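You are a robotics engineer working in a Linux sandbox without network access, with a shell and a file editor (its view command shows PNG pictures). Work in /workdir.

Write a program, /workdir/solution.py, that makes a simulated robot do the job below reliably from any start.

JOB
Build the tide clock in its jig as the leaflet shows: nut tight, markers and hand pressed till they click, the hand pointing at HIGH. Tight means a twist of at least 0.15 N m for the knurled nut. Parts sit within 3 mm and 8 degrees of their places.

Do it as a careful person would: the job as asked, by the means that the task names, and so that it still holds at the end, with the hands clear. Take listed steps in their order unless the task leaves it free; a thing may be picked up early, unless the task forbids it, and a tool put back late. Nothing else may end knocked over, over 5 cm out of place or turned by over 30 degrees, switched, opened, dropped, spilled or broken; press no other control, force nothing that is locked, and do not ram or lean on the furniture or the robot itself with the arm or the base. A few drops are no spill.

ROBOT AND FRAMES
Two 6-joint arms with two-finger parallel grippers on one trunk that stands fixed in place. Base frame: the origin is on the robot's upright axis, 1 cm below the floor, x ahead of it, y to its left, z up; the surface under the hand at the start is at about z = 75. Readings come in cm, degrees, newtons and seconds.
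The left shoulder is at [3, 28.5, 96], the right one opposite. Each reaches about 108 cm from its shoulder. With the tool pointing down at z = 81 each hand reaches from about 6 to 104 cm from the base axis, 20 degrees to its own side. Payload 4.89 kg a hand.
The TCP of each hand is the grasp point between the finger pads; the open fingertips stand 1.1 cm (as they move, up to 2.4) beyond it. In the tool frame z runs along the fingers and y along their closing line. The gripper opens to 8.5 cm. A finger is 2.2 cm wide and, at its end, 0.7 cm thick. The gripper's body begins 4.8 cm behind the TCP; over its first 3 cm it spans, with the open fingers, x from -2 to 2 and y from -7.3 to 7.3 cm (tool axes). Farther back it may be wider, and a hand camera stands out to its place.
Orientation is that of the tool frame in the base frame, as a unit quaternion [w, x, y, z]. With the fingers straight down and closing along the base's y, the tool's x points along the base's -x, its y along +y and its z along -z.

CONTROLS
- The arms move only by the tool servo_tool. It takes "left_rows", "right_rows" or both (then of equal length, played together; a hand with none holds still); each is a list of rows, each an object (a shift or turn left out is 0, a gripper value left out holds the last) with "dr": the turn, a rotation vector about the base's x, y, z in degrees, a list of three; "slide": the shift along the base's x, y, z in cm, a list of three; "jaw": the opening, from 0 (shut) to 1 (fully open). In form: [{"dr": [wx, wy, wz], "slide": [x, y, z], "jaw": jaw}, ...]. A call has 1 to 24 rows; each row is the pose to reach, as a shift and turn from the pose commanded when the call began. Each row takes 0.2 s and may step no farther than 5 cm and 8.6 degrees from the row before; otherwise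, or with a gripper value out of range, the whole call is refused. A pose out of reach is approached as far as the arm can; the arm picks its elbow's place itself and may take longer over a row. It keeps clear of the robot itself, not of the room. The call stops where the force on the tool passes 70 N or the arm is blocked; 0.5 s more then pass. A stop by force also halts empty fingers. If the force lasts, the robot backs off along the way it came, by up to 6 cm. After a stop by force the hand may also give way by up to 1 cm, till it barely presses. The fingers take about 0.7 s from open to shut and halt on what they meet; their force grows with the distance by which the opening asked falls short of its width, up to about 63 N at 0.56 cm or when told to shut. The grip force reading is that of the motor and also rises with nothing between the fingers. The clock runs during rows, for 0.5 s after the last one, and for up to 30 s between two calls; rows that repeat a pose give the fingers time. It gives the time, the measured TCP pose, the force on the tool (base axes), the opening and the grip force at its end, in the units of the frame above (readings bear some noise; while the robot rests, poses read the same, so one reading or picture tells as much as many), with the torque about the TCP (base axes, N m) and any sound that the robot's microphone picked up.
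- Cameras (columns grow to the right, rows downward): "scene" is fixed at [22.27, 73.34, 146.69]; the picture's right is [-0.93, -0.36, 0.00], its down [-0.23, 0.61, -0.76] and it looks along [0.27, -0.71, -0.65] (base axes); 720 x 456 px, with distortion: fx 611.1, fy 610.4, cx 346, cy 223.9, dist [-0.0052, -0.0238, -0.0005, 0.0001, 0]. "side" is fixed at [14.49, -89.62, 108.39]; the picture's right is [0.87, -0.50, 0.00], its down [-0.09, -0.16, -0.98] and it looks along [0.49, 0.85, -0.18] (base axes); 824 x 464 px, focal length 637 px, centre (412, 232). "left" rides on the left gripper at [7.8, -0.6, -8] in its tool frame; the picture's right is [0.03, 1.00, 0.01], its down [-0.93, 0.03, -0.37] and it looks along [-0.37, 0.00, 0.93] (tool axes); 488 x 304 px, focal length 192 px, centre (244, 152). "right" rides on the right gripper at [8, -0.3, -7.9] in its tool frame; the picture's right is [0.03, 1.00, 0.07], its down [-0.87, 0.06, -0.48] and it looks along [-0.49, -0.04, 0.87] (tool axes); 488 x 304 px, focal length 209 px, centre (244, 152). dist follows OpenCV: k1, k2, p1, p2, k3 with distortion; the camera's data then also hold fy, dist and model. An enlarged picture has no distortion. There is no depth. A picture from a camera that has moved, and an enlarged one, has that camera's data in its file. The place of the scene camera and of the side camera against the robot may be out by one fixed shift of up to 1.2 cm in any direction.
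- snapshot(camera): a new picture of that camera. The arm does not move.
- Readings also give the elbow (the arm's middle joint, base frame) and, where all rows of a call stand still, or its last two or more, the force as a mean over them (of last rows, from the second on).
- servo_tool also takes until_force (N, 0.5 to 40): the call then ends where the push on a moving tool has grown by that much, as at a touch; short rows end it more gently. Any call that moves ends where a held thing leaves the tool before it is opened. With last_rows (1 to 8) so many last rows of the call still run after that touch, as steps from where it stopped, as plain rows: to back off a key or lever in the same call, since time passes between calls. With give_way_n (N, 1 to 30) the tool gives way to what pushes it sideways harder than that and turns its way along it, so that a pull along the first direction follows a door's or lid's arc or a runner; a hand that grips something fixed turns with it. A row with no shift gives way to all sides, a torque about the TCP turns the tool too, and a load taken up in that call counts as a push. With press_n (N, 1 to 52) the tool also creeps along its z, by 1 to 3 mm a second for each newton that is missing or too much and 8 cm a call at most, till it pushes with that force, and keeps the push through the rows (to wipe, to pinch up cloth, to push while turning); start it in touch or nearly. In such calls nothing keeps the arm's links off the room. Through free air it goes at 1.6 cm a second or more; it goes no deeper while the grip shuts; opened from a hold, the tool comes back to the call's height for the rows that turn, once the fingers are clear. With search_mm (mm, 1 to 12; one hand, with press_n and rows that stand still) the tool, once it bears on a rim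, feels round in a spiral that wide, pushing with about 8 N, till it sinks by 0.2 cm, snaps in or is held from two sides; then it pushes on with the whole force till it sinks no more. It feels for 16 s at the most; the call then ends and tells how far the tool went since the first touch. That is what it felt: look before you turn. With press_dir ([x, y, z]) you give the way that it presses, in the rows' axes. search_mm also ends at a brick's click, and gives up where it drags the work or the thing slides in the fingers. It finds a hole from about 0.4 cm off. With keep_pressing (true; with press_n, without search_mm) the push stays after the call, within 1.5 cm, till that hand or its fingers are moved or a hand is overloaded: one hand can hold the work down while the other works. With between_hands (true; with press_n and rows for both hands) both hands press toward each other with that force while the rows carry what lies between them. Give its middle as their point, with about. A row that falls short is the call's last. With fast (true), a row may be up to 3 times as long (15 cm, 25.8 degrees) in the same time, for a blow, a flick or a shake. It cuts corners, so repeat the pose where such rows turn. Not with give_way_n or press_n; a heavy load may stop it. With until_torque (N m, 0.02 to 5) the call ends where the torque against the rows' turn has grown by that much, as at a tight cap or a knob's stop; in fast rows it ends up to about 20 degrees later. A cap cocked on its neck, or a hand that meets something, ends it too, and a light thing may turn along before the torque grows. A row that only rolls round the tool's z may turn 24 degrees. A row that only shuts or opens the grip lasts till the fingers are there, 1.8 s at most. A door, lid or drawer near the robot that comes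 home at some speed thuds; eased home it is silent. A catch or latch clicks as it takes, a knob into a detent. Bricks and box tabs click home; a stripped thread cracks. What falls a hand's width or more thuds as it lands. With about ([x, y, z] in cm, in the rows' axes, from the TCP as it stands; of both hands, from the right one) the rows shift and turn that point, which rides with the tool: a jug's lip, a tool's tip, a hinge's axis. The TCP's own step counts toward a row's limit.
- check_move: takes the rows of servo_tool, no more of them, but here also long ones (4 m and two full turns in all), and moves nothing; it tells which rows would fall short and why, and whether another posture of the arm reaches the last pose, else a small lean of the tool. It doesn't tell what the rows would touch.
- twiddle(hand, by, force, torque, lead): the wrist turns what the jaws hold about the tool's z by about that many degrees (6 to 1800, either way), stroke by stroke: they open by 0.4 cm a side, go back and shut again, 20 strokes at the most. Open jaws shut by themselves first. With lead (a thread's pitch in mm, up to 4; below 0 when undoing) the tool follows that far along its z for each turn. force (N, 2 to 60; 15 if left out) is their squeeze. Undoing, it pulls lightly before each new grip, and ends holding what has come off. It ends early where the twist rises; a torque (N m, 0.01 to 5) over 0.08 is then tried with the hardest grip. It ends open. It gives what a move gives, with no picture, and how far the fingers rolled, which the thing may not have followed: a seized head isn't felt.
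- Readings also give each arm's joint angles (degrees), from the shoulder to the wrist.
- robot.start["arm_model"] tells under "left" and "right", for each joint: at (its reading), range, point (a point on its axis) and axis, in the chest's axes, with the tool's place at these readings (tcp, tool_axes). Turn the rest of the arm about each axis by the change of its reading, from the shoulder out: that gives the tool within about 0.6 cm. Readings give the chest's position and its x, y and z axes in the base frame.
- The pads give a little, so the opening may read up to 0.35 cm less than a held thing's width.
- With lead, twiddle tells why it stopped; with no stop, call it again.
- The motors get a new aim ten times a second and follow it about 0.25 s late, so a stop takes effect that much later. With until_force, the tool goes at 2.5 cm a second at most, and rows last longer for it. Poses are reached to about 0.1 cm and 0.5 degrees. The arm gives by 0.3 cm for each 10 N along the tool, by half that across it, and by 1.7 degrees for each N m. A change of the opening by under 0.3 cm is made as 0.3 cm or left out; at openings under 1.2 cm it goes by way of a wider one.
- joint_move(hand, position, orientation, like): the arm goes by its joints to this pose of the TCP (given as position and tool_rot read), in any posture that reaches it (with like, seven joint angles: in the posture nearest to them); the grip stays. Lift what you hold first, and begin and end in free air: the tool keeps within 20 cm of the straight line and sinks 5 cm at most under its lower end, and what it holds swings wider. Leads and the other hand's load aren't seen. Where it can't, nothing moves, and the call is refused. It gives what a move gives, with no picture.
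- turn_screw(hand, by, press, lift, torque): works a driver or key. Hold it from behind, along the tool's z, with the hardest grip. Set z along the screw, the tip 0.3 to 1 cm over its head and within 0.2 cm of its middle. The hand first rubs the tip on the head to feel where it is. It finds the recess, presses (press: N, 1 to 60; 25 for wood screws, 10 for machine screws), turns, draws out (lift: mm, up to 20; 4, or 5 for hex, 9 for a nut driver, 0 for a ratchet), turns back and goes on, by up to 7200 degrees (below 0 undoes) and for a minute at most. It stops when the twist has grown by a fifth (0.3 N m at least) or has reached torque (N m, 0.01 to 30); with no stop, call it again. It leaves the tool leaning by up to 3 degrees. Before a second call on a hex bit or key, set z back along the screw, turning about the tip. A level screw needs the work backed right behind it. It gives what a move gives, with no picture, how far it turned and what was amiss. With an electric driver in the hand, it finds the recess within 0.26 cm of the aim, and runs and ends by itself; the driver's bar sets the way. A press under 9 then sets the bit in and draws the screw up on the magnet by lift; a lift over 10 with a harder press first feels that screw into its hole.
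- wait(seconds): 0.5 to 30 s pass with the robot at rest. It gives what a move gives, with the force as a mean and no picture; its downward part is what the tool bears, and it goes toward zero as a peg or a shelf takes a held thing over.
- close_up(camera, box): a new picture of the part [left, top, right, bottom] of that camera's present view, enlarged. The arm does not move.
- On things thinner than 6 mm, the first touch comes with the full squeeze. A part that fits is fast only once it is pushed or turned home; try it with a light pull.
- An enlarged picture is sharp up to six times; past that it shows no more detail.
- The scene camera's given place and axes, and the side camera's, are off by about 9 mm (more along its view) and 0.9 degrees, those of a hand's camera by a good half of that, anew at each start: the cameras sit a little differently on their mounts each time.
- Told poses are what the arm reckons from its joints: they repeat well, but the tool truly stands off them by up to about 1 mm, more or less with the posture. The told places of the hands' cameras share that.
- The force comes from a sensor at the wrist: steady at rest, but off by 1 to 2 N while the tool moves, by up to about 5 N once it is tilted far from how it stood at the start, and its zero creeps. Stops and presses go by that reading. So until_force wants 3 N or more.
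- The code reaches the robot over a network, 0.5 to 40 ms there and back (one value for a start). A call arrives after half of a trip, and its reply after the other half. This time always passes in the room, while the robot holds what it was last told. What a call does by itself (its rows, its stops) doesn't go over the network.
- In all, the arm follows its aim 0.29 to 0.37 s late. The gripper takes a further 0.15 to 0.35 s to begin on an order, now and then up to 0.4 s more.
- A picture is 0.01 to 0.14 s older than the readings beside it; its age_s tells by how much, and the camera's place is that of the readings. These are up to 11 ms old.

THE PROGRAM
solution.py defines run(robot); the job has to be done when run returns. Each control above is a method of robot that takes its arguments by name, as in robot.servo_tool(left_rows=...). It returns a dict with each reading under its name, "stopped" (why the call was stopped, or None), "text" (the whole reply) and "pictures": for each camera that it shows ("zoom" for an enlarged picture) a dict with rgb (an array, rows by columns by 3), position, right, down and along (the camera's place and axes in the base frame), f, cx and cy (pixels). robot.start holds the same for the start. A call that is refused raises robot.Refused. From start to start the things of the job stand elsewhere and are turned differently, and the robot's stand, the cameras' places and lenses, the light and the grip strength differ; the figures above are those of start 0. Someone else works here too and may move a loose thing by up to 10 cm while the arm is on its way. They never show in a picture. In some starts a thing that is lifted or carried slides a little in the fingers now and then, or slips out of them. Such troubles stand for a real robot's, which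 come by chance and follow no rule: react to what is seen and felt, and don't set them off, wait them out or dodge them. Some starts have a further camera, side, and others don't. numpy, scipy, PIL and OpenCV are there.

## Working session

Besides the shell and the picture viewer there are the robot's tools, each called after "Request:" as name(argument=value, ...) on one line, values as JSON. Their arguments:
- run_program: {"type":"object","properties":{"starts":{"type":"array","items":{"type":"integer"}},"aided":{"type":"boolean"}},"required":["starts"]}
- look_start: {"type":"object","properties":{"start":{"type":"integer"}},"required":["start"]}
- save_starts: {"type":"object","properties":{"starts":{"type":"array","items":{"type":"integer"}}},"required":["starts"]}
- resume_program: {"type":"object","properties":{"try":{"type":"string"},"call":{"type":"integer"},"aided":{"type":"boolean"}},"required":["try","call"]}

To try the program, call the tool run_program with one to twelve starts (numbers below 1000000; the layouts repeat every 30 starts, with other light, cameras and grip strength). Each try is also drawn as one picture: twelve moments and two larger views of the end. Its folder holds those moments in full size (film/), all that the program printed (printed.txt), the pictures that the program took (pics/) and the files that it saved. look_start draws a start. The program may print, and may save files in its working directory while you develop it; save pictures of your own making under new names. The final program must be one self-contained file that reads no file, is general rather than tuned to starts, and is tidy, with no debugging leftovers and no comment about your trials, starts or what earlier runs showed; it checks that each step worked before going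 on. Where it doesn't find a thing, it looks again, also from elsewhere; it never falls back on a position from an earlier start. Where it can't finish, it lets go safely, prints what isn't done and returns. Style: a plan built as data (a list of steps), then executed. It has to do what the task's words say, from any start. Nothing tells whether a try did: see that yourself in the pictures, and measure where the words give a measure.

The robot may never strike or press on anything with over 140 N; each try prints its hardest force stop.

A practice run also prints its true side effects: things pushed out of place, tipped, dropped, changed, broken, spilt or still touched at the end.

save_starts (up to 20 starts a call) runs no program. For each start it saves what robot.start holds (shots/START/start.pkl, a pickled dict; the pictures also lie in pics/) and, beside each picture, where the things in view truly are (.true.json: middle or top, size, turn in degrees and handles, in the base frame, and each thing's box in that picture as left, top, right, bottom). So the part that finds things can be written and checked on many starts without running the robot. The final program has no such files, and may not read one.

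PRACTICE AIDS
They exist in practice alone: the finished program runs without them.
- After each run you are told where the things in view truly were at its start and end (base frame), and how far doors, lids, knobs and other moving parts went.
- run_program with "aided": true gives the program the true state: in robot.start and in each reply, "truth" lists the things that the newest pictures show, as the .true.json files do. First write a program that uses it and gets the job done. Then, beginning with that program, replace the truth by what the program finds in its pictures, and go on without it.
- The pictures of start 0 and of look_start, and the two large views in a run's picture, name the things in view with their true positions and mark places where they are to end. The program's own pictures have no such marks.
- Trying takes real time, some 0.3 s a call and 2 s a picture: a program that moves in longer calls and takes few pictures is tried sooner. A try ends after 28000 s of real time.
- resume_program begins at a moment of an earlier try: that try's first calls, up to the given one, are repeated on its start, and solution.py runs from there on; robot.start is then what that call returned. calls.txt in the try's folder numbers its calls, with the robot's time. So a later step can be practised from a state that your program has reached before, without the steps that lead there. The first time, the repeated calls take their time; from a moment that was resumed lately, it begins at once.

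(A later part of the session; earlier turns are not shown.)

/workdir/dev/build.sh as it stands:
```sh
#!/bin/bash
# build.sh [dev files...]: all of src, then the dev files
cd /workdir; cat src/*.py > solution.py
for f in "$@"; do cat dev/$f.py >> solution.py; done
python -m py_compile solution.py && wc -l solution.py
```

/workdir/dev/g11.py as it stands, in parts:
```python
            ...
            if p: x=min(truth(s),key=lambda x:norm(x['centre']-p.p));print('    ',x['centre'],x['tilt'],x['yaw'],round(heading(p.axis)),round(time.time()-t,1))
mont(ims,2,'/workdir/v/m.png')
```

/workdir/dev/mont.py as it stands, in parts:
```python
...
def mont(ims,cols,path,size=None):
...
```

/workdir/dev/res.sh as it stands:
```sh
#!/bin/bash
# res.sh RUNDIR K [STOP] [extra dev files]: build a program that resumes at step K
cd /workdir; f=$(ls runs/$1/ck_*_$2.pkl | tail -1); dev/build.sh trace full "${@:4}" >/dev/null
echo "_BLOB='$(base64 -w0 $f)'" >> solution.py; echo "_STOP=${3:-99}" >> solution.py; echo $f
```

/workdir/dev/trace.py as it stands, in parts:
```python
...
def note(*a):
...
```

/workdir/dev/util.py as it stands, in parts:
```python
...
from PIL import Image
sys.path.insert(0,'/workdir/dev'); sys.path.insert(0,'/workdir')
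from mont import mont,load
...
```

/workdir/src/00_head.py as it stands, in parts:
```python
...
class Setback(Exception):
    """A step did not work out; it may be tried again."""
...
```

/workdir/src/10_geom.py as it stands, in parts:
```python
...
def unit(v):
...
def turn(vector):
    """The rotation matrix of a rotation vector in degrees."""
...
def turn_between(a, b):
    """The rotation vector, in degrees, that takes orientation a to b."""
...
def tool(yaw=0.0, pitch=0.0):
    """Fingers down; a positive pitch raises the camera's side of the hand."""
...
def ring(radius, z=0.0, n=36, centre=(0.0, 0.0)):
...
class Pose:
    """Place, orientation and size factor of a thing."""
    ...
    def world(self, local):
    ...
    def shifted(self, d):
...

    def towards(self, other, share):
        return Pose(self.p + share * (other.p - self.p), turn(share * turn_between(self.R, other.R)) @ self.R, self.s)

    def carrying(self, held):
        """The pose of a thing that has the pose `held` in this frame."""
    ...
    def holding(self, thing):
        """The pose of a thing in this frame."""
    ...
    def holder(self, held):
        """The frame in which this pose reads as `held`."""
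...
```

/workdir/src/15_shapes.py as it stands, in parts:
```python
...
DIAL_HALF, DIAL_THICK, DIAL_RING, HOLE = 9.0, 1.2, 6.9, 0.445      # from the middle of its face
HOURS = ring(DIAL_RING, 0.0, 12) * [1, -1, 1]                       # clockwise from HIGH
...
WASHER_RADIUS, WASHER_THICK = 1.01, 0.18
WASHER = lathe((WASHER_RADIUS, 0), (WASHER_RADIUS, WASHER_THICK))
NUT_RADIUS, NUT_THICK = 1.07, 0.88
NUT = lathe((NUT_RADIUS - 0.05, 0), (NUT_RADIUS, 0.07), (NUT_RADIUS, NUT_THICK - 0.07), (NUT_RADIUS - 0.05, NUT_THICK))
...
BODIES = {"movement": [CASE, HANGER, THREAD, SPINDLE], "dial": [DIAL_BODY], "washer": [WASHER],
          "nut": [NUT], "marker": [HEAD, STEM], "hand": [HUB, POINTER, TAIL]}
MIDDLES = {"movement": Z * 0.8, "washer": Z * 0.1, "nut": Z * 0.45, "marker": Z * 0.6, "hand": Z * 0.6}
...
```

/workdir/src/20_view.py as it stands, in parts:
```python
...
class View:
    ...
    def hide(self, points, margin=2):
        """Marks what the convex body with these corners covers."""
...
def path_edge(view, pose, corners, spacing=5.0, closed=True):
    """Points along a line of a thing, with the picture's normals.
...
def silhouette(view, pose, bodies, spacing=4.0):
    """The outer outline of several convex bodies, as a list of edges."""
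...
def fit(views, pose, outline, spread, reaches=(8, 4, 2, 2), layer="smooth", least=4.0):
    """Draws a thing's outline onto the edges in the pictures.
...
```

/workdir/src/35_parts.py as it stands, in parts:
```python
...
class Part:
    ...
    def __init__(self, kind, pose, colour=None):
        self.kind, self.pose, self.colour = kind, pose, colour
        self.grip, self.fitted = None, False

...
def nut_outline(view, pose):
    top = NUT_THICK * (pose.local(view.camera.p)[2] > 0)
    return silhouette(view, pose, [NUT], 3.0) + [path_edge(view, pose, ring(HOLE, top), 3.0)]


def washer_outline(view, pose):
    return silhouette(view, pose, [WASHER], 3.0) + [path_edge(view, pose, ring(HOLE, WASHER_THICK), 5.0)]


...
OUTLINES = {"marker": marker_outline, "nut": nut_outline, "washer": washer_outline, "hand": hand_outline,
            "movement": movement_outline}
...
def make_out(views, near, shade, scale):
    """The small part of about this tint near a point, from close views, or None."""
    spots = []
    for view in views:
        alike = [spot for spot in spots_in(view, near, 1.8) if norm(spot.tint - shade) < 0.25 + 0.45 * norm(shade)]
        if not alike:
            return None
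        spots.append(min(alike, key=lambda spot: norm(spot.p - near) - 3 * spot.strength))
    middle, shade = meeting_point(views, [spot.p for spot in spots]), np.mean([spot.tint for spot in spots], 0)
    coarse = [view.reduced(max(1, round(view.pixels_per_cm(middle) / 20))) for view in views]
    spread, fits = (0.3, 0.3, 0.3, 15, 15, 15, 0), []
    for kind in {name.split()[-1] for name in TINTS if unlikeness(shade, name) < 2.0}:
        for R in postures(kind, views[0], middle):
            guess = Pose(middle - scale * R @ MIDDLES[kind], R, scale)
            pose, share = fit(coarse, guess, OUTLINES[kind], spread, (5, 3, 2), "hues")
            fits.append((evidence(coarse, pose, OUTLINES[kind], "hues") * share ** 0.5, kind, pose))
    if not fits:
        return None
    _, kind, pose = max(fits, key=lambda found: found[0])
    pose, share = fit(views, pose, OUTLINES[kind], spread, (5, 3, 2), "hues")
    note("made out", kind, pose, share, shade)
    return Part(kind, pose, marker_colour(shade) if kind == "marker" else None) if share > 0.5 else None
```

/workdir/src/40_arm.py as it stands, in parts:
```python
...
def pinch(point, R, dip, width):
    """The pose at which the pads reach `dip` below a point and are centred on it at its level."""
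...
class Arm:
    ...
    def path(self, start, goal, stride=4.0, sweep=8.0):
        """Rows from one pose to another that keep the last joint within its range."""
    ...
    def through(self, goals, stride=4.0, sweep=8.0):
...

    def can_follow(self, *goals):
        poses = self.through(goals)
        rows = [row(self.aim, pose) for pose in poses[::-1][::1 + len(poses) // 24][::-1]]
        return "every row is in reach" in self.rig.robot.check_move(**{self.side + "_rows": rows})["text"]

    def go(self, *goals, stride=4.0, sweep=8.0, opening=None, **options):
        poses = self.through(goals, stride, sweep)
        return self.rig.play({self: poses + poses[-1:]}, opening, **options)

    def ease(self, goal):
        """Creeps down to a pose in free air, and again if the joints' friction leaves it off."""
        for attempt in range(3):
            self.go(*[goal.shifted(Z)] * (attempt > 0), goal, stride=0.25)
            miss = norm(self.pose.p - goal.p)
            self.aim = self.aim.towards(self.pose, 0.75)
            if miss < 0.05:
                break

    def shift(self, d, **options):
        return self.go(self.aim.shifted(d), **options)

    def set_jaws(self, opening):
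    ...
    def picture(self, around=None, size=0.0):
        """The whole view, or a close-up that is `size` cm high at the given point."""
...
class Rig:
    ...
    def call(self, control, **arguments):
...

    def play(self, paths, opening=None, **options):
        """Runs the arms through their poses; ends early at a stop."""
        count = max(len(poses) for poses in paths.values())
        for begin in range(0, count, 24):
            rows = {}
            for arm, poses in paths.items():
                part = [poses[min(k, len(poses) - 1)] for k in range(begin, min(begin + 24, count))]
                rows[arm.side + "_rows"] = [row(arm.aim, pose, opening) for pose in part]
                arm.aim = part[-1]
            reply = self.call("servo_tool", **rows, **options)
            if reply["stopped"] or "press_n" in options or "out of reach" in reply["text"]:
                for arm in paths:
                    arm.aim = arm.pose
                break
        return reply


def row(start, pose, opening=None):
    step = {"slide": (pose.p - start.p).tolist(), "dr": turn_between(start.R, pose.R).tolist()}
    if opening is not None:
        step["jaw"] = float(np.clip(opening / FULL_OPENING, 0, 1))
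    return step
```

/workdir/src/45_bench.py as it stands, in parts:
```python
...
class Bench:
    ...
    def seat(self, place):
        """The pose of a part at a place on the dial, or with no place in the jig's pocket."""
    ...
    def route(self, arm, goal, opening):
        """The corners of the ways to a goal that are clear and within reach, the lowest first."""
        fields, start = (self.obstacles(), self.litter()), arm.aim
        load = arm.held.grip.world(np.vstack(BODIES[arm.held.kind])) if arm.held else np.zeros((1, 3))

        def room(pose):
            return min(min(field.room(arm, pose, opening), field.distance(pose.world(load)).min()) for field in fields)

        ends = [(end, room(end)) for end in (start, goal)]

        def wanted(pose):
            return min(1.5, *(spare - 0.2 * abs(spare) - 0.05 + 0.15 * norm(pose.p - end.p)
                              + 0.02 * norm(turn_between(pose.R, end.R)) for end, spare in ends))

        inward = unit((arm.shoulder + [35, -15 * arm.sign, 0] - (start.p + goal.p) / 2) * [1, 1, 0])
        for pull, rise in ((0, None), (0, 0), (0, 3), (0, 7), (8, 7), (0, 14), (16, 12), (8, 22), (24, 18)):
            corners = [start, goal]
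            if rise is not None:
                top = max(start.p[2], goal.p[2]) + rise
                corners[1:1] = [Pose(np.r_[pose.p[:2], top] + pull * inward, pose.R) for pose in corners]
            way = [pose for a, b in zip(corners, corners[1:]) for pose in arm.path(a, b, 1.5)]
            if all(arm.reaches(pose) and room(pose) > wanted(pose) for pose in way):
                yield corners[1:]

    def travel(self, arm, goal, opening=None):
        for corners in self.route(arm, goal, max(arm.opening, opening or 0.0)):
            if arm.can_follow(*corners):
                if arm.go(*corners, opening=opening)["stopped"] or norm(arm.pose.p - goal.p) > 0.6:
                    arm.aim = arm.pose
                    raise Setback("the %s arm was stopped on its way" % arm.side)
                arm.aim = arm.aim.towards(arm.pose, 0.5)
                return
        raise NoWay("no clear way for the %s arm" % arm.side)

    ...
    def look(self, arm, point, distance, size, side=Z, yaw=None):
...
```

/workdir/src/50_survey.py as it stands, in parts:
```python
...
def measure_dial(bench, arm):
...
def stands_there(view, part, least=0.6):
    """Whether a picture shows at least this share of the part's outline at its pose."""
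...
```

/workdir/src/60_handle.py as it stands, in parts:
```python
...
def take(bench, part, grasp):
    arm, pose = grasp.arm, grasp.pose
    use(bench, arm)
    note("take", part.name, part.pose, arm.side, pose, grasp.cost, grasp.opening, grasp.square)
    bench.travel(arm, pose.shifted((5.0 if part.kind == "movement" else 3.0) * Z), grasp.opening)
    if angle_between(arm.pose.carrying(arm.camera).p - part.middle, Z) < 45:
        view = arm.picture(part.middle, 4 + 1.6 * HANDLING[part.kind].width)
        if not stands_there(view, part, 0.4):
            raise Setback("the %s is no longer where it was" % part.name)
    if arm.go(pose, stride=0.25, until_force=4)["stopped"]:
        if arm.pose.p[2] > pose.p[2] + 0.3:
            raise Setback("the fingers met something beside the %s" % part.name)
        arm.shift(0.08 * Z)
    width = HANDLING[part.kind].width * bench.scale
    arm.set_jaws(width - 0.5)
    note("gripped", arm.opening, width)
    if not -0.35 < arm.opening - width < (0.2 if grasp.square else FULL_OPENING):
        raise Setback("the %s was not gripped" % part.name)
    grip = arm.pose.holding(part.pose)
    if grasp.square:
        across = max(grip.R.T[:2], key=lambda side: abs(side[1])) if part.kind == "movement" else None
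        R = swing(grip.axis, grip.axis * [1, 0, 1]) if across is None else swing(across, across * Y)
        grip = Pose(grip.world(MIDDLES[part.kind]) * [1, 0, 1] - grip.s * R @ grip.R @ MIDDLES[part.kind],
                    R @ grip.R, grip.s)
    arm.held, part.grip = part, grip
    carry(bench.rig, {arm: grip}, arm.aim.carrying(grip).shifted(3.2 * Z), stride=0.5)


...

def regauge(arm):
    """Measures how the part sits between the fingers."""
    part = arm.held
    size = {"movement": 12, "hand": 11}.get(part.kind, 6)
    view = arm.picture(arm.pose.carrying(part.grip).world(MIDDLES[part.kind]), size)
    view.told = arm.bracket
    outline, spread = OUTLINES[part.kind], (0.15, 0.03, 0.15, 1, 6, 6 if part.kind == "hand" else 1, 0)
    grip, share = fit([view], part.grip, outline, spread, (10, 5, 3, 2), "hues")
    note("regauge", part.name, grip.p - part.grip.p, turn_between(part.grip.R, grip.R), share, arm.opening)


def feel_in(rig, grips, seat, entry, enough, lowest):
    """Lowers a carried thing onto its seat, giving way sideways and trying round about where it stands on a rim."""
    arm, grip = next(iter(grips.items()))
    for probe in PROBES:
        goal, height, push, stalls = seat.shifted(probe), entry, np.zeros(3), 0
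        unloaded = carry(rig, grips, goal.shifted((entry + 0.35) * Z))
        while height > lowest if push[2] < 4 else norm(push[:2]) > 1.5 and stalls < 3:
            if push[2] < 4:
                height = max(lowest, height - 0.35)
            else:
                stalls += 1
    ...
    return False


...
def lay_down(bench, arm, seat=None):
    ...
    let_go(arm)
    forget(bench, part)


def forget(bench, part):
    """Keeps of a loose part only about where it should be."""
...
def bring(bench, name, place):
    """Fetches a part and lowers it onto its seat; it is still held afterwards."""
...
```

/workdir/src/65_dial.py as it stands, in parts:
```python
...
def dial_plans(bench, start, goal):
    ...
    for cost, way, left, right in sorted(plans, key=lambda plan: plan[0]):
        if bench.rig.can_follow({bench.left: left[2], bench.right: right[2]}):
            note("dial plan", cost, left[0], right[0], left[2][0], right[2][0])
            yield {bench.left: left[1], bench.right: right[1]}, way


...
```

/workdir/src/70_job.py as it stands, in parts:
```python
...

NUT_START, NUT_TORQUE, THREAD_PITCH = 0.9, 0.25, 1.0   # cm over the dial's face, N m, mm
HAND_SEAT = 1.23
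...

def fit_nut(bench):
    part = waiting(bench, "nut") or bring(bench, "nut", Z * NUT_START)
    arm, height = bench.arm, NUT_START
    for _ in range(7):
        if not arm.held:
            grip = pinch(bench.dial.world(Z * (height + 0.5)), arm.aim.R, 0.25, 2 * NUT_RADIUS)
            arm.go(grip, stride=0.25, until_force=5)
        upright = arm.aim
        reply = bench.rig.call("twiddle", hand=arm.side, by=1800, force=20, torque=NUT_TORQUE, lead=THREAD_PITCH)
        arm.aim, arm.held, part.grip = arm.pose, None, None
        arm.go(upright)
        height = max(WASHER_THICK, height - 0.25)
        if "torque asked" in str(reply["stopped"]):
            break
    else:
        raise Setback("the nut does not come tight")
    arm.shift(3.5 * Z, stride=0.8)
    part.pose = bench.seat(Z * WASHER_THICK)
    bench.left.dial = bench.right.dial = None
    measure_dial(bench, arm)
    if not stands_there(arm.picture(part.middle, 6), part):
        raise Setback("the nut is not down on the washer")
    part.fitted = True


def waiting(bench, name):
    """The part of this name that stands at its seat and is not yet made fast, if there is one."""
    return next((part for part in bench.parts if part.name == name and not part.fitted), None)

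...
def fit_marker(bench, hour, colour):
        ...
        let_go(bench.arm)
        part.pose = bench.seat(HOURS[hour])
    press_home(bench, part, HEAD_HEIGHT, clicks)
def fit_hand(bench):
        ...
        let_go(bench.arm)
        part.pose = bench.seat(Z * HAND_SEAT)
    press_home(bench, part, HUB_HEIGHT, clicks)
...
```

```bash
cd /workdir && python - <<'EOF'
p='src/40_arm.py';s=open(p).read()
a=s.index('    def can_follow(self, *goals)');b=s.index('    def go(self')
s=s[:a]+s[b:]
s=s.replace('''    def play(self, paths''','''    def can_follow(self, paths):
        """Whether the arms can run through their poses, keeping clear of the robot itself."""
        rows = {arm.side + "_rows": [row(arm.aim, pose) for pose in thinned(poses, 24)] for arm, poses in paths.items()}
        return "every row is in reach" in self.robot.check_move(**rows)["text"]

    def play(self, paths''')
s=s.replace('''def row(start''','''def thinned(poses, count):
    return [poses[(k * len(poses) - 1) // count] for k in range(1, count + 1)]


def row(start''')
open(p,'w').write(s)
p='src/45_bench.py';s=open(p).read()
s=s.replace("if arm.can_follow(*corners):","if self.rig.can_follow({arm: arm.through(corners)}):").replace("yield corners[1:]","yield tuple(corners[1:])")
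open(p,'w').write(s)
p='src/65_dial.py';s=open(p).read()
s=s.replace('''        if bench.rig.can_follow({bench.left: left[2], bench.right: right[2]}):
''','''        if bench.rig.can_follow({arm: thinned(arm.path(arm.aim, poses[0]), 6) + thinned(poses, 18)
                                 for arm, (_, _, poses) in zip(bench.rig.arms, (left, right))}):
''')
open(p,'w').write(s)
EOF
sed -n '/CHECKPOINT 0/,$p' runs/014_start0/log.txt | cut -c1-180 | grep -v pic | head -40; dev/res.sh 014_start0 1
```

```text
#45 CHECKPOINT 0
#45 STEP set the movement into the jig
#47   . t45.9   L[ 45.47  26.1  103.65] F[-0.3 -0.4 -0.1] T[ 0.06 -0.05 -0.02] w8.5 g0.0 
#50   . t49.9   L[40.17 17.72 90.69] F[-0.2 -0.1  0.1] T[ 0.05 -0.05  0.  ] w8.5 g0.0 
#53   . t54.0   L[39.68 18.59 90.68] F[-0.2  0.1 -0.5] T[ 0.   -0.04 -0.01] w8.5 g0.1 
#54 movement <[39.72 18.06 74.89] yaw103.9 tilt0.0 s0.9633> 0.875
#54 take movement <[39.72 18.06 74.89] yaw103.9 tilt0.0 s0.9633> left <[39.72 18.06 77.59] yaw-166.1 tilt180.0 s1.0000> -7.811 6.494 True
#56   . t55.7   L[39.73 18.02 82.6 ] F[ 0.4 -0.3  0.1] T[ 0.04  0.03 -0.02] w6.51 g0.0 
#57 stands movement [0.03 0.06 0.  ] 0.758
#58   . t60.7  {'until_force': 4} L[39.74 18.12 77.64] F[ 0.  -0.5 -0.3] T[ 0.07 -0.03 -0.01] w6.51 g0.0 
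#59   . t62.1   L[39.75 18.11 77.66] F[ 0.3 -0.1 -0.5] T[ 0.02  0.01 -0.02] w5.38 g38.9 
#59 gripped 5.380 5.423
#60   . t64.4   L[39.68 18.12 80.84] F[ 0.  -0.3 -0.9] T[ 0.07 -0.01 -0.02] w5.38 g39.2 
#60 bring movement <[59.82  7.97 78.85] yaw91.9 tilt179.8 s1.0000> 6.983
#62   . t68.3   L[59.82  8.02 81.67] F[ 0.1 -0.2 -0.9] T[ 0.05 -0.01  0.  ] w5.38 g39.5 
#63 regauge movement [-0.15  0.02  0.1 ] [ 0.17  1.21 -0.04] 0.889 5.380
#64   . t70.5   L[59.77  7.99 80.  ] F[ 0.5 -0.3 -0.9] T[0.07 0.05 0.  ] w5.38 g39.0 
#65   . t73.1   L[59.79  7.98 79.98] F[ 0.4 -0.3 -0.4] T[ 0.07  0.04 -0.03] w5.38 g39.5 
#66   . t74.4   L[59.89  8.   79.79] F[ 0.3 -0.5  0.1] T[0.08 0.02 0.01] w5.38 g39.1 
#67   . t76.0   L[59.85  7.96 79.09] F[ 0.1 -0.1 -0.4] T[0.04 0.01 0.01] w5.38 g39.5 
#68   . t77.2   L[59.86  7.96 78.81] F[-0.1 -0.2  0.4] T[ 0.07 -0.04 -0.02] w5.38 g39.0 
#69   . t78.2   L[59.86  7.96 78.81] F[-1.  -0.2  5.3] T[ 0.17  0.24 -0.01] w5.38 g39.2 
#69 felt [0. 0. 0.] [0. 0. 0.] -0.035 -0.250 [-1.3  0.3  5.2]
#70   . t79.2   L[59.86  7.96 78.81] F[ 0.3 -0.4 -0.2] T[ 0.08  0.02 -0.01] w5.38 g39.6 
#71   . t80.5   L[59.86  7.96 78.82] F[ 0.3  0.3 -0.4] T[-0.01  0.02 -0.01] w6.28 g0.1 
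#72   . t82.7   L[59.83  7.95 83.82] F[ 0.2 -0.4 -0.4] T[ 0.09  0.02 -0.03] w6.28 g0.0 
#74   . t84.2   L[60.29  7.67 92.35] F[ 0.2  0.  -0.6] T[-0.01  0.02 -0.01] w8.46 g0.1 
#77   . t88.3   L[59.89  8.64 92.29] F[ 0.6  0.3 -0.1] T[-0.01  0.07 -0.01] w8.46 g0.0 
#78 movement sits <[ 0.09 -0.   -0.1 ] yaw-0.0 tilt0.9 s0.9633> 0.829
#78 CHECKPOINT 1
#78 STEP lay the dial over the movement
#80   . t91.8   L[58.9  31.22 94.54] F[ 0.4 -0.2 -0.9] T[ 0.03  0.03 -0.03] w8.46 g0.2 
#83   . t95.9   L[58.09 32.03 94.5 ] F[-0.2 -0.2 -0.5] T[ 0.05 -0.05 -0.03] w8.46 g0.0 
#84 dial measured left <[58.29 31.44 80.31] yaw76.6 tilt0.2 s0.9684> 1.000
#84 dial off <[-0.75 23.48  1.53] yaw74.7 tilt0.0 s0.9684>
#84 Traceback (most recent call last):
  File "solution.py", line 2052, in run
    persist(b,*step)
    ~~~~~~~^^^^^^^^^
  File "solution.py", line 1983, in persist
runs/014_start0/ck_78_1.pkl
```

Request:
resume_program(try="014_start0", call=78)

```text
start 0: the program ran to its end; ended at 1124 s after 533 calls; force stops 0; side effects: none; picture: runs/015_start0/film.png
truly, at the start (base frame, cm): clock movement middle [39.4, 19.2, 77.3], turned 13.0 degrees; tide dial middle [58.3, 31.4, 79.7], turned -14.0 degrees; dial washer middle [55.5, -9.3, 76.4], turned -176.0 degrees; sea glass marker middle [58.5, -22.4, 76.7], turned -84.0 degrees; sea glass marker middle [51.9, -21.8, 76.2], turned 117.0 degrees; sea glass marker middle [64.5, -29.4, 75.8], turned -3.0 degrees; sea glass marker middle [64.3, -14.8, 76.7], turned -51.0 degrees; sea glass marker middle [68.7, -15.6, 76.7], turned -166.0 degrees; sea glass marker middle [69.1, -4.2, 75.8], turned 69.0 degrees; sea glass marker middle [56.2, -15.4, 76.2], turned 2.0 degrees; sea glass marker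 middle [67.2, -24.0, 76.7], turned -150.0 degrees; sea glass marker middle [69.4, -11.4, 76.7], turned 20.0 degrees; sea glass marker middle [68.0, -19.8, 76.7], turned -25.0 degrees; sea glass marker middle [60.7, -9.9, 76.7], turned -138.0 degrees; sea glass marker middle [63.6, -19.0, 76.7], turned 121.0 degrees; knurled nut middle [41.9, -2.0, 75.4], turned 170.0 degrees
truly, at the end (base frame, cm): clock movement middle [60.9, 8.1, 78.5], turned -90.0 degrees; tide dial middle [59.8, 8.0, 78.3], turned -89.0 degrees; dial washer middle [59.8, 8.0, 78.9], turned -161.0 degrees; sea glass marker middle [58.5, -22.4, 76.7], turned -84.0 degrees; sea glass marker middle [51.6, -20.9, 76.2], turned 112.0 degrees; sea glass marker middle [64.5, -29.4, 75.8], turned -3.0 degrees; sea glass marker middle [64.3, -14.8, 76.7], turned -51.0 degrees; sea glass marker middle [68.7, -15.6, 76.7], turned -166.0 degrees; sea glass marker middle [69.1, -4.2, 75.8], turned 69.0 degrees; sea glass marker middle [56.7, -15.3, 76.2], turned 3.0 degrees; sea glass marker middle [67.2, -24.0, 76.7], turned -150.0 degrees; sea glass marker middle [69.4, -11.4, 76.7], turned 20.0 degrees; sea glass marker middle [68.0, -19.8, 76.7], turned -25.0 degrees; sea glass marker middle [60.7, -9.9, 76.7], turned -138.0 degrees; sea glass marker middle [63.6, -19.0, 76.7], turned 121.0 degrees; knurled nut middle [59.8, 8.1, 79.9], turned 69.0 degrees
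screw the nut tight: the nut does not come tight
screw the nut tight: no nut was found
screw the nut tight: no nut was found
screw the nut tight: no nut was found
screw the nut tight: no nut was found
Traceback (most recent call last):
  File "solution.py", line 2057, in run
    persist(b,*step)
    ~~~~~~~^^^^^^^^^
  File "solution.py", line 1994, in persist
    raise Setback(setback) from None
<run_path>.Setback: no nut was found
```

```bash
cd /workdir && sed -n '1,/SETBACK/p' runs/015_start0/log.txt | grep -E 'twiddle|!!|FORCE|cpu|check|^#[0-9]+ [a-zA-Z]' | grep -v -e CHECKP -e 'stands.* marker'| cut -c1-250
```

```text
#78 STEP lay the dial over the movement
#84 dial measured left <[58.28 31.43 80.3 ] yaw76.7 tilt0.2 s0.9684> 1.000
#84 dial off <[-0.77 23.47  1.52] yaw74.7 tilt0.0 s0.9684>
#85 dial plan 2.154 0 0 <[60.6  41.22 84.97] yaw-103.3 tilt168.0 s1.0000> <[55.95 21.64 84.97] yaw-103.3 tilt168.0 s1.0000>
#90 dial in view [ 0.02 -0.01  0.04] [-0.1  -0.27  0.01] 1.000
#92 squeeze -0.002
#93 squeeze 3.252
#94 squeeze 10.839
#95 squeeze 10.962
#96 squeeze 10.650
#97 squeeze 10.027
#98 dial in view [-0.05  0.02  0.04] [-0.38 -0.32  0.2 ] 0.951
#111 felt [0. 0. 0.] [-0.11 -0.05  0.  ] -0.107 -0.230 [0.2 0.6 4.8]
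#120 dial measured left <[59.84  7.95 78.81] yaw1.8 tilt0.2 s0.9684> 0.978
#120 dial off <[ 0.   -0.05  0.03] yaw-0.1 tilt0.0 s0.9684>
#120 STEP look over the small parts
#140   . t177.8  {'until_force': 4} R[57.35  5.72 81.24] F[-0.3  0.1 -1.1] T[-0.01 -0.03  0.01] w0.0 g38.2 {'stopped': 'stopped in row 16 (right hand): FORCE'}
#141 calibrated right 5 [-0.06  0.68  0.28 -0.   -0.14 -0.12] <[59.79  8.   78.84] yaw1.4 tilt0.1 s0.9674> 0.031 0.460 [ 0.02 -0.05]
#150 rack <[ 63.98 -16.89  76.46] yaw-10.1 tilt0.0 s0.9702> 0.989 -0.053
#156 stands washer [ 0.02 -0.06  0.  ] 1.000
#156 STEP put the washer on
#156 take washer <[55.48 -9.27 76.27] yaw0.0 tilt0.0 s0.9674> right <[55.48 -9.27 78.46] yaw-165.0 tilt180.0 s1.0000> -6.477 3.054 True
#159 stands washer [0.04 0.   0.  ] 0.796
#161 gripped 1.990 1.954
#162 bring washer <[59.76  7.98 81.06] yaw-148.8 tilt179.9 s1.0000> 13.846
#165 regauge washer [ 0.02  0.01 -0.11] [ 0.25  4.43 -0.01] 0.853 1.990
#173 felt [0. 0. 0.] [0. 0. 0.] 0.875 0.670 [-0.8 -0.5  4. ]
#181 felt [0.22 0.   0.  ] [0.19 0.03 0.  ] 0.255 0.280 [0.8 0.1 1.1]
#187 stands washer [ 0.1  -0.01  0.  ] 0.876
#187 STEP screw the nut tight
#193 made out nut <[41.95 -1.99 75.07] yaw-15.8 tilt4.0 s0.9674> 0.550 [ 0.21 -0.88]
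#193 take nut <[41.95 -1.99 75.07] yaw-15.8 tilt4.0 s0.9674> right <[41.92 -2.   77.66] yaw-150.8 tilt180.0 s1.0000> -3.367 3.170 True
#196 stands nut [-0.02 -0.02  0.  ] 0.597
#198 gripped 2.110 2.070
#199 bring nut <[59.91  8.07 82.33] yaw-148.7 tilt176.2 s1.0000> 3.417
#202 regauge nut [ 0.26 -0.01 -0.19] [0.29 2.66 0.  ] 0.886 2.110
#211 felt [0. 0. 0.] [0. 0. 0.] -0.011 -0.250 [-0.2 -1.1  3.7]
#212   . t301.9 twiddle {'hand': 'right', 'by': 1800, 'force': 20, 'torque': 0.25, 'lead': 1.0} R[59.99  8.24 82.89] F[ 0.3 -0.2 -0.9] T[ 0.02  0.01 -0.01] w0.39 g58.2 {'stopped': 'the grip shut on nothing', 'fingers rolled': 330.0, 'strokes': 3}
#215   . t373.9 twiddle {'hand': 'right', 'by': 1800, 'force': 20, 'torque': 0.25, 'lead': 1.0} R[59.83  8.16 82.9 ] F[-0.6 -0.4 -0.5] T[ 0.04 -0.09 -0.01] w1.29 g0.0 {'stopped': 'it turns too hard, or the strokes slip, at about 0.14 N m', 'fingers r
#217   . t376.1  {'until_force': 5} R[59.88  8.14 82.86] F[-0.6 -0.2  1. ] T[-0.01 -0.06  0.  ] w1.29 g0.1 {'stopped': 'stopped in row 2 (right hand): FORCE'}
#218   . t442.6 twiddle {'hand': 'right', 'by': 1800, 'force': 20, 'torque': 0.25, 'lead': 1.0} R[59.87  8.2  82.93] F[ 0.  -0.9 -0.9] T[0.11 0.   0.  ] w1.29 g0.1 {'fingers rolled': 394.0, 'strokes': 8}
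#220   . t445.5  {'until_force': 5} R[59.88  8.14 82.85] F[-0.2 -0.7 -0.2] T[ 0.06 -0.02 -0.02] w1.29 g0.0 {'stopped': 'stopped in row 3 (right hand): FORCE'}
#221   . t482.2 twiddle {'hand': 'right', 'by': 1800, 'force': 20, 'torque': 0.25, 'lead': 1.0} R[59.94  8.19 82.95] F[-1.3 -1.2 -0.6] T[ 0.16 -0.17 -0.01] w1.29 g0.2 {'stopped': 'it turns too hard, or the strokes slip, at about 0.14 N m', 'fingers r
#223   . t484.3  {'until_force': 5} R[59.86  8.14 82.88] F[-0.6 -0.8  0.9] T[ 0.06 -0.05  0.  ] w1.29 g0.1 {'stopped': 'stopped in row 3 (right hand): FORCE'}
#224   . t555.7 twiddle {'hand': 'right', 'by': 1800, 'force': 20, 'torque': 0.25, 'lead': 1.0} R[59.91  8.17 82.91] F[-0.8 -0.6 -0.8] T[ 0.06 -0.13 -0.01] w1.29 g0.2 {'fingers rolled': 394.0, 'strokes': 9}
#226   . t558.6  {'until_force': 5} R[59.9   8.15 82.86] F[-1.2 -0.7 -1. ] T[ 0.03 -0.14 -0.01] w1.29 g0.0 {'stopped': 'stopped in row 3 (right hand): FORCE'}
#227   . t627.8 twiddle {'hand': 'right', 'by': 1800, 'force': 20, 'torque': 0.25, 'lead': 1.0} R[59.9   8.14 82.92] F[-0.3 -1.1 -1.1] T[ 0.13 -0.04 -0.01] w1.29 g0.0 {'fingers rolled': 394.0, 'strokes': 9}
#229   . t630.7  {'until_force': 5} R[59.89  8.19 82.84] F[-0.5 -1.2  0.3] T[ 0.12 -0.03 -0.01] w1.29 g0.0 {'stopped': 'stopped in row 3 (right hand): FORCE'}
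#230   . t699.0 twiddle {'hand': 'right', 'by': 1800, 'force': 20, 'torque': 0.25, 'lead': 1.0} R[59.97  8.16 82.88] F[-1.2  0.1 -1.1] T[-0.03 -0.17 -0.01] w1.29 g0.2 {'fingers rolled': 394.0, 'strokes': 9}
#231 SETBACK screw the nut tight the nut does not come tight
```

```bash
cd /workdir && cat > dev/p.py <<'EOF'
"p.py RUN COLS callno... : montage of pictures by call number"
import sys;sys.path.insert(0,'/workdir/dev')
from util import *
run=sorted(glob.glob(f'/workdir/runs/{sys.argv[1]}*'))[0];ims=[]
for n in sys.argv[3:]:
    for f in sorted(glob.glob(f'{run}/pics/{int(n):03d}_*.png')):
        im=np.array(Image.open(f).convert('RGB'))
        if im.shape[1]==488: im=im[::-1,::-1].copy()
        cv2.putText(im,n,(3,18),0,.6,(255,255,0),2); ims.append(im)
c=int(sys.argv[2]); w=min(488,1500//c)
mont(ims,c,'/workdir/v/m.png',size=(w,w*304//488))
EOF
ls runs/015_start0/pics | grep png | head -40 | tr '\n' ' '; grep pic runs/015_start0/log.txt | head -30 | awk '{printf $1" "}'; grep -h twiddle runs/01[01]*/printed.txt | cut -c1-260
```

```text
092_zoom.png 095_zoom.png 099_zoom.png 106_left.png 116_left.png 139_zoom.png 142_zoom.png 148_zoom.png 151_zoom.png 154_zoom.png 158_zoom.png 161_zoom.png 169_zoom.png 172_zoom.png 175_zoom.png 179_zoom.png 182_zoom.png 185_zoom.png 192_zoom.png 216_zoom.png 220_zoom.png 223_zoom.png 226_zoom.png 233_zoom.png 275_zoom.png 278_zoom.png 281_zoom.png 284_zoom.png 287_zoom.png 290_zoom.png 293_zoom.png 296_zoom.png 299_zoom.png 303_zoom.png 306_zoom.png 309_zoom.png 312_zoom.png 315_zoom.png 318_zoom.png 321_zoom.png #81 #84 #90 #98 #117 #120 #125 #128 #131 #134 #137 #144 #147 #150 #153 #156 #159 #165 #187 #190 #193 #196 #202 #236 #239 #242 #245 #248 #251 #254   . t167.2 twiddle {'hand': 'right', 'by': 1800, 'force': 20, 'torque': 0.25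, 'lead': 1.0} R[59.76  8.1  82.08] F[-0.2 -0.4 -1.4] T[ 0.06 -0.03  0.  ] w3.16 g0.1 {'fingers rolled': 1020.0, 'strokes': 7}
  . t229.8 twiddle {'hand': 'right', 'by': 1800, 'force': 20, 'torque': 0.25, 'lead': 1.0} R[59.79  8.14 82.07] F[-0.7 -0.3 -0.4] T[ 0.04 -0.1   0.  ] w3.16 g0.1 {'fingers rolled': 900.0, 'strokes': 6}
  . t266.5 twiddle {'hand': 'right', 'by': 1800, 'force': 20, 'torque': 0.25, 'lead': 1.0} R[59.76  8.12 82.02] F[-0.6 -0.4 -1.5] T[ 0.05 -0.09  0.01] w3.12 g0.0 {'stopped': 'the twist at the wrist rose to the torque asked for', 'fingers rolled': 306.0, 'strok
```

```bash
cd /workdir && cat >> dev/util.py <<'EOF'
def rundir(r): return sorted(glob.glob(f'/workdir/runs/{r}')+glob.glob(f'/workdir/runs/{r}_*')+glob.glob('/workdir/runs/'+r.replace('.','_start')))[0]
def bycall(r):
    run=rundir(r)
    fs=[f for f in sorted(glob.glob(f'{run}/pics/*.png'),key=lambda s:int(os.path.basename(s).split('_')[0])) if '/000_' not in f]
    ns=[int(l.split()[0][1:]) for l in open(run+'/log.txt') if '  . pic' in l]
    if len(ns)!=len(fs): print('pics',len(ns),len(fs))
    return dict(zip(ns,fs))
EOF
cat > dev/p.py <<'EOF'
"p.py RUN COLS callno... : montage of pictures by call number"
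import sys;sys.path.insert(0,'/workdir/dev')
from util import *
B=bycall(sys.argv[1]);ims=[]
for a in sys.argv[3:]:
  for n in range(int(a.split(':')[0]),int(a.split(':')[-1])+1):
    if n in B:
        im=np.array(Image.open(B[n]).convert('RGB'))
        if im.shape[1]==488: im=im[::-1,::-1].copy()
        cv2.putText(im,str(n),(3,18),0,.6,(255,255,0),2); ims.append(im)
c=int(sys.argv[2]); w=min(488,1400//c)
mont(ims,c,'/workdir/v/m.png',size=(w,w*304//488))
EOF
python dev/p.py 015 3 159 165 187 190 196 202;  sed -n '/^#199/,/^#213/p' runs/015_start0/log.txt | cut -c1-120
```

```text
pics 149 150
#199   . t252.4   R[41.92 -2.03 80.89] F[-1.3 -0.1 -2. ] T[ 0.02 -0.2  -0.01] w2.11 g37.8 
#199 bring nut <[59.91  8.07 82.33] yaw-148.7 tilt176.2 s1.0000> 3.417
#201   . t255.1   R[59.9   8.1  85.75] F[ 0.3 -1.2 -0.3] T[0.16 0.04 0.  ] w2.11 g38.5 
#202   . pic right
#202 regauge nut [ 0.26 -0.01 -0.19] [0.29 2.66 0.  ] 0.886 2.110
#203   . t257.4   R[59.92  8.1  84.06] F[-0.7 -0.4 -1.6] T[ 0.04 -0.11  0.01] w2.11 g38.1 
#204   . t260.0   R[59.88  8.07 84.16] F[-0.3 -0.4 -1. ] T[ 0.06 -0.04  0.  ] w2.11 g37.7 
#205   . t262.4   R[59.91  8.07 84.06] F[-0.6 -0.8 -0.9] T[ 0.12 -0.09  0.  ] w2.11 g38.1 
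#206   . t263.6   R[59.9   8.06 83.85] F[-0.6  0.3 -0.4] T[-0.04 -0.08  0.  ] w2.11 g37.8 
#207   . t265.2   R[59.91  8.09 83.2 ] F[-0.1 -1.  -1. ] T[ 0.12 -0.03  0.  ] w2.11 g38.4 
#208   . t266.5   R[59.92  8.11 82.79] F[-0.7 -0.2 -0.6] T[ 0.01 -0.11  0.03] w2.11 g37.8 
#209   . t267.7   R[59.9   8.09 82.49] F[-1.  -0.4 -1.2] T[ 0.05 -0.13  0.02] w2.11 g37.6 
#210   . t268.9   R[59.92  8.12 82.32] F[-1. -1.  3.] T[0.05 0.02 0.01] w2.11 g37.9 
#211   . t269.9   R[59.93  8.13 82.32] F[-0.8 -0.8  3.3] T[0.04 0.03 0.01] w2.11 g37.5 
#211 felt [0. 0. 0.] [0. 0. 0.] -0.011 -0.250 [-0.2 -1.1  3.7]
#212   . t301.9 twiddle {'hand': 'right', 'by': 1800, 'force': 20, 'torque': 0.25, 'lead': 1.0} R[59.99  8.24 82.89] F[ 
#213   . t303.5   R[60.04  8.2  82.9 ] F[-1.7  0.7 14.5] T[0.01 0.04 0.03] w0.35 g57.9 
```

View /workdir/v/m.png

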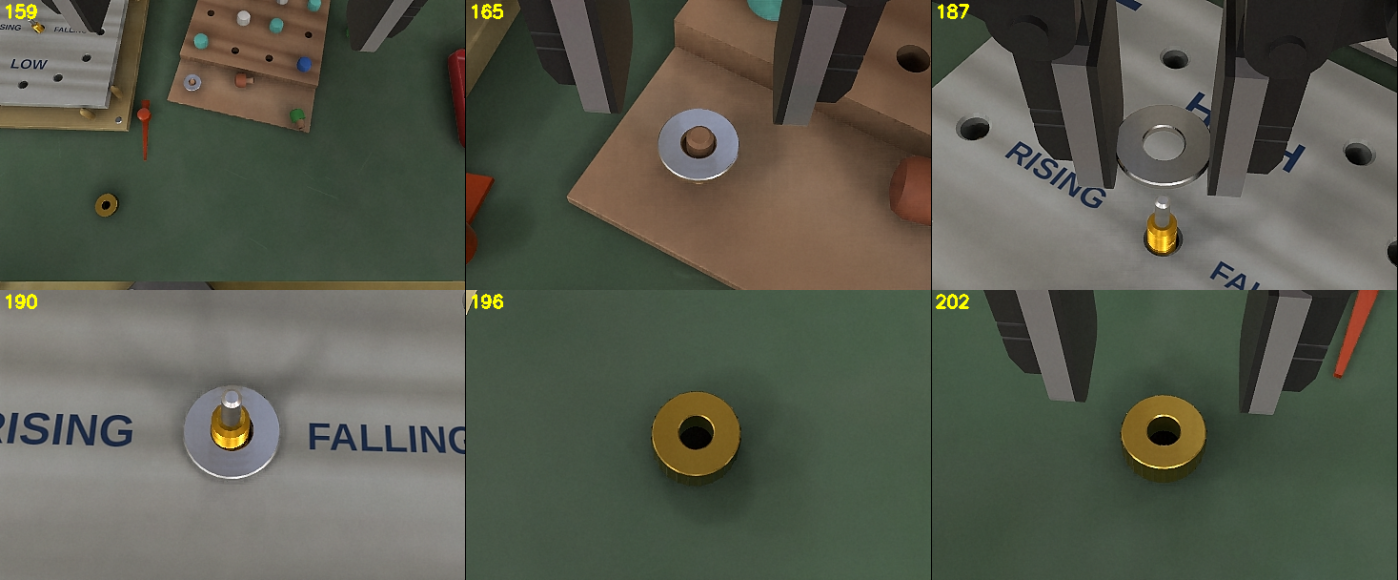

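```bash
cd /workdir && python - <<'EOF'
def sub(p,*pairs):
    p='/workdir/'+p;s=open(p).read()
    for a,b in zip(pairs[::2],pairs[1::2]):
        assert s.count(a)==1,(p,a,s.count(a)); s=s.replace(a,b)
    open(p,'w').write(s)
def cut(p,a,b,new=''):
    p='/workdir/'+p;s=open(p).read();i=s.index(a);j=s.index(b,i+1) if b else len(s);open(p,'w').write(s[:i]+new+s[j:])
import inspect
open('/workdir/dev/ed.py','w').write('''def sub(p,*pairs):
    p=_f(p);s=open(p).read()
    for a,b in zip(pairs[::2],pairs[1::2]):
        assert s.count(a)==1,(p,a,s.count(a)); s=s.replace(a,b)
    open(p,'w').write(s)
def cut(p,a,b,new=''):
    p=_f(p);s=open(p).read();i=s.index(a);j=s.index(b,i+1) if b else len(s);open(p,'w').write(s[:i]+new+s[j:])
def _f(p):
    import glob
    return glob.glob(f'/workdir/src/{p}*')[0] if isinstance(p,int) or p[0].isdigit() else '/workdir/'+p
''')
EOF
cd dev && python - <<'EOF'
from ed import *
sub('dev/util.py',"    if len(ns)!=len(fs): print('pics',len(ns),len(fs))\n","    fs=fs[len(fs)-len(ns):]\n")
sub(35,'''    return silhouette(view, pose, [NUT], 3.0) + [path_edge(view, pose, ring(HOLE, top), 3.0)]''',
'''    return silhouette(view, pose, [NUT], 9.0) + [path_edge(view, pose, ring(radius, top), 3.0)
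                                                 for radius in (HOLE, NUT_RADIUS - 0.03)]''',
'''    return silhouette(view, pose, [WASHER], 3.0) + [path_edge(view, pose, ring(HOLE, WASHER_THICK), 5.0)]''',
'''    return [path_edge(view, pose, ring(radius, WASHER_THICK - 0.03), 3.0) for radius in (HOLE, WASHER_RADIUS)]''',
'''    note("made out"''','''    rest = 90 * round(pose.tilt / 90)
    if abs(pose.tilt - rest) < 9:
        R = turn(unit(np.cross(Z, pose.axis)) * (rest - pose.tilt)) @ pose.R
        pose, share = fit(views, pose.turned_about(MIDDLES[kind], R), OUTLINES[kind], (0.2, 0.2, 0.2, 0, 0, 5, 0),
                          (4, 2, 2), "hues")
    note("made out"''',
"        self.grip, self.fitted = None, False","        self.grip, self.seated, self.fitted = None, False, False")
sub(10,"    def towards(",'''    def turned_about(self, local, R):
        """The pose with this orientation in which one of the thing's points stays put."""
        return Pose(self.world(local) - self.s * R @ local, R, self.s)

    def towards(''')
cut(40,"    def ease(","    def shift(")
sub(45,"arm.aim.towards(arm.pose, 0.5)","arm.aim.towards(arm.pose, 0.3)")
sub(60,'''        grip = Pose(grip.world(MIDDLES[part.kind]) * [1, 0, 1] - grip.s * R @ grip.R @ MIDDLES[part.kind],
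                    R @ grip.R, grip.s)
''','''        grip = grip.turned_about(MIDDLES[part.kind], R @ grip.R).shifted(-Y * grip.world(MIDDLES[part.kind]))
''',
'''        while height > lowest if push[2] < 4 else norm(push[:2]) > 1.5 and stalls < 3:
            if push[2] < 4:''','''        while height > lowest if push[2] < 7 else norm(push[:2]) > 1.5 and stalls < 3:
            if push[2] < 7:''',
'''        regauge(arm)
        pose = seat.holder(part.grip)
        arm.ease(pose.shifted((handling.entry + 0.6) * Z))
''','''        seat = regauge(bench, arm, seat)
        pose = seat.holder(part.grip)
        arm.go(pose.shifted((handling.entry + 0.9) * Z), stride=0.25)
        arm.aim = arm.aim.towards(arm.pose, 0.6)
''')
cut(60,"def regauge(","def feel_in(",'''def regauge(bench, arm, seat):
    """Measures in one picture how the part sits between the fingers and where its seat is, which it returns."""
    part, outline = arm.held, OUTLINES[arm.held.kind]
    part.pose = arm.pose.carrying(part.grip)
    view = arm.picture(part.middle - Z, {"movement": 13, "hand": 12}.get(part.kind, 8))
    spin = 5 * (part.kind in ("hand", "movement"))
    pose, share = fit([view], part.pose, outline, (0.2, 0.2, 0.2, 0, 0, spin, 0.2), (8, 4, 2, 2), "hues")
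    free, share2 = fit([view], part.pose, outline, (0.2, 0.2, 0.2, 10, 10, 10, 0.2), (12, 8, 4, 2, 2), "hues")
    note("regauge", part.name, (pose.p - part.pose.p) @ arm.pose.R, pose.s / part.pose.s, share, (free.p - part.pose.p) @ arm.pose.R, turn_between(part.pose.R, free.R) @ arm.pose.R, share2)
    if share > 0.5:
        part.grip = arm.pose.holding(Pose(pose.world(MIDDLES[part.kind]) - part.pose.s * pose.R @ MIDDLES[part.kind],
                                          pose.R, part.pose.s))
    for body in BODIES[part.kind]:
        view.hide(pose.world(body))
    if part.kind != "movement":
        dial, share = fit([view], bench.dial, dial_outline, (0.03, 0.03, 0.01, 0, 0, 0, 0), (6, 3, 2), "darkness")
        note("   seat", dial.p - bench.dial.p, share)
        if share > 0.5:
            return seat.shifted(dial.p - bench.dial.p)
    return seat


''')
cut(70,"def fit_nut(","def waiting(",'''def fit_nut(bench):
    part = waiting(bench, "nut") or bring(bench, "nut", Z * NUT_START)
    arm, height = bench.arm, NUT_START
    R = tool(arm.aim.yaw + 180)
    if not arm.held:
        bench.travel(arm, pinch(bench.dial.world(4 * Z), R, 0.25, 2 * NUT_RADIUS))
    arm.held = part.grip = None
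    part.pose, part.seated = bench.seat(Z * WASHER_THICK), True
    for _ in range(7):
        arm.go(pinch(bench.dial.world(Z * (height + 0.48)), R, 0.25, 2 * NUT_RADIUS), stride=0.25,
               opening=2 * NUT_RADIUS + 0.9)
        reply = bench.rig.call("twiddle", hand=arm.side, by=1800, force=20, torque=NUT_TORQUE, lead=THREAD_PITCH)
        arm.aim, height = arm.pose, max(WASHER_THICK, height - 0.3)
        arm.set_jaws(2 * NUT_RADIUS + 0.9)
        if "torque asked" in str(reply["stopped"]):
            break
    else:
        raise Setback("the nut does not come tight")
    arm.shift(3.5 * Z, stride=0.8)
    bench.left.dial = bench.right.dial = None
    measure_dial(bench, arm)
    if not stands_there(bench.look(arm, part.middle, 19, 7, Z - X), part):
        raise Setback("the nut is not down on the washer")
    part.fitted = True


''')
sub(70,"NUT_START, NUT_TORQUE, THREAD_PITCH = 0.9,","NUT_START, NUT_TORQUE, THREAD_PITCH = 0.85,",
"        part.pose = bench.seat(HOURS[hour])","        part.pose, part.seated = bench.seat(HOURS[hour]), True",
"        part.pose = bench.seat(Z * HAND_SEAT)","        part.pose, part.seated = bench.seat(Z * HAND_SEAT), True",
'''        forget(bench, part)
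''','''        if not (part.seated and stands_there(bench.look(bench.arm, part.middle, 22, 9), part, 0.45)):
            forget(bench, part)
''')
EOF
cd ..; ls runs/015_start0/*.pkl; dev/res.sh 015_start0 3
```

```text
runs/015_start0/ck_120_2.pkl
runs/015_start0/ck_156_3.pkl
runs/015_start0/ck_187_4.pkl
runs/015_start0/ck_78_1.pkl
runs/015_start0/ck_156_3.pkl
```

Request:
resume_program(try="015_start0", call=156)

```text
start 0: the program ran to its end; ended at 992 s after 713 calls; force stops 0; side effects: none; picture: runs/016_start0/film.png
truly, at the start (base frame, cm): clock movement middle [39.4, 19.2, 77.3], turned 13.0 degrees; tide dial middle [58.3, 31.4, 79.7], turned -14.0 degrees; dial washer middle [55.5, -9.3, 76.4], turned -176.0 degrees; sea glass marker middle [58.5, -22.4, 76.7], turned -84.0 degrees; sea glass marker middle [51.9, -21.8, 76.2], turned 117.0 degrees; sea glass marker middle [64.5, -29.4, 75.8], turned -3.0 degrees; sea glass marker middle [64.3, -14.8, 76.7], turned -51.0 degrees; sea glass marker middle [68.7, -15.6, 76.7], turned -166.0 degrees; sea glass marker middle [69.1, -4.2, 75.8], turned 69.0 degrees; sea glass marker middle [56.2, -15.4, 76.2], turned 2.0 degrees; sea glass marker middle [67.2, -24.0, 76.7], turned -150.0 degrees; sea glass marker middle [69.4, -11.4, 76.7], turned 20.0 degrees; sea glass marker middle [68.0, -19.8, 76.7], turned -25.0 degrees; sea glass marker middle [60.7, -9.9, 76.7], turned -138.0 degrees; sea glass marker middle [63.6, -19.0, 76.7], turned 121.0 degrees; knurled nut middle [41.9, -2.0, 75.4], turned 170.0 degrees
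truly, at the end (base frame, cm): clock movement middle [61.0, 8.0, 78.5], turned -88.0 degrees; tide dial middle [59.8, 8.0, 78.3], turned -88.0 degrees; dial washer middle [59.8, 7.9, 78.9], turned -159.0 degrees; sea glass marker middle [58.5, -22.4, 76.7], turned -84.0 degrees; sea glass marker middle [51.6, -20.9, 76.2], turned 112.0 degrees; sea glass marker middle [64.5, -29.4, 75.8], turned -3.0 degrees; sea glass marker middle [64.3, -14.8, 76.7], turned -51.0 degrees; sea glass marker middle [68.7, -15.6, 76.7], turned -166.0 degrees; sea glass marker middle [69.1, -4.2, 75.8], turned 69.0 degrees; sea glass marker middle [56.7, -15.3, 76.2], turned 3.0 degrees; sea glass marker middle [67.2, -24.0, 76.7], turned -150.0 degrees; sea glass marker middle [69.4, -11.4, 76.7], turned 20.0 degrees; sea glass marker middle [68.0, -19.8, 76.7], turned -25.0 degrees; sea glass marker middle [60.7, -9.9, 76.7], turned -138.0 degrees; sea glass marker middle [63.6, -19.0, 76.7], turned 121.0 degrees; knurled nut middle [41.2, 23.3, 75.4], turned 158.0 degrees
screw the nut tight: no nut was found
screw the nut tight: no nut was found
screw the nut tight: no nut was found
screw the nut tight: no nut was found
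screw the nut tight: no nut was found
Traceback (most recent call last):
  File "solution.py", line 2071, in run
    persist(b,*step)
    ~~~~~~~^^^^^^^^^
  File "solution.py", line 2008, in persist
    raise Setback(setback) from None
<run_path>.Setback: no nut was found
```

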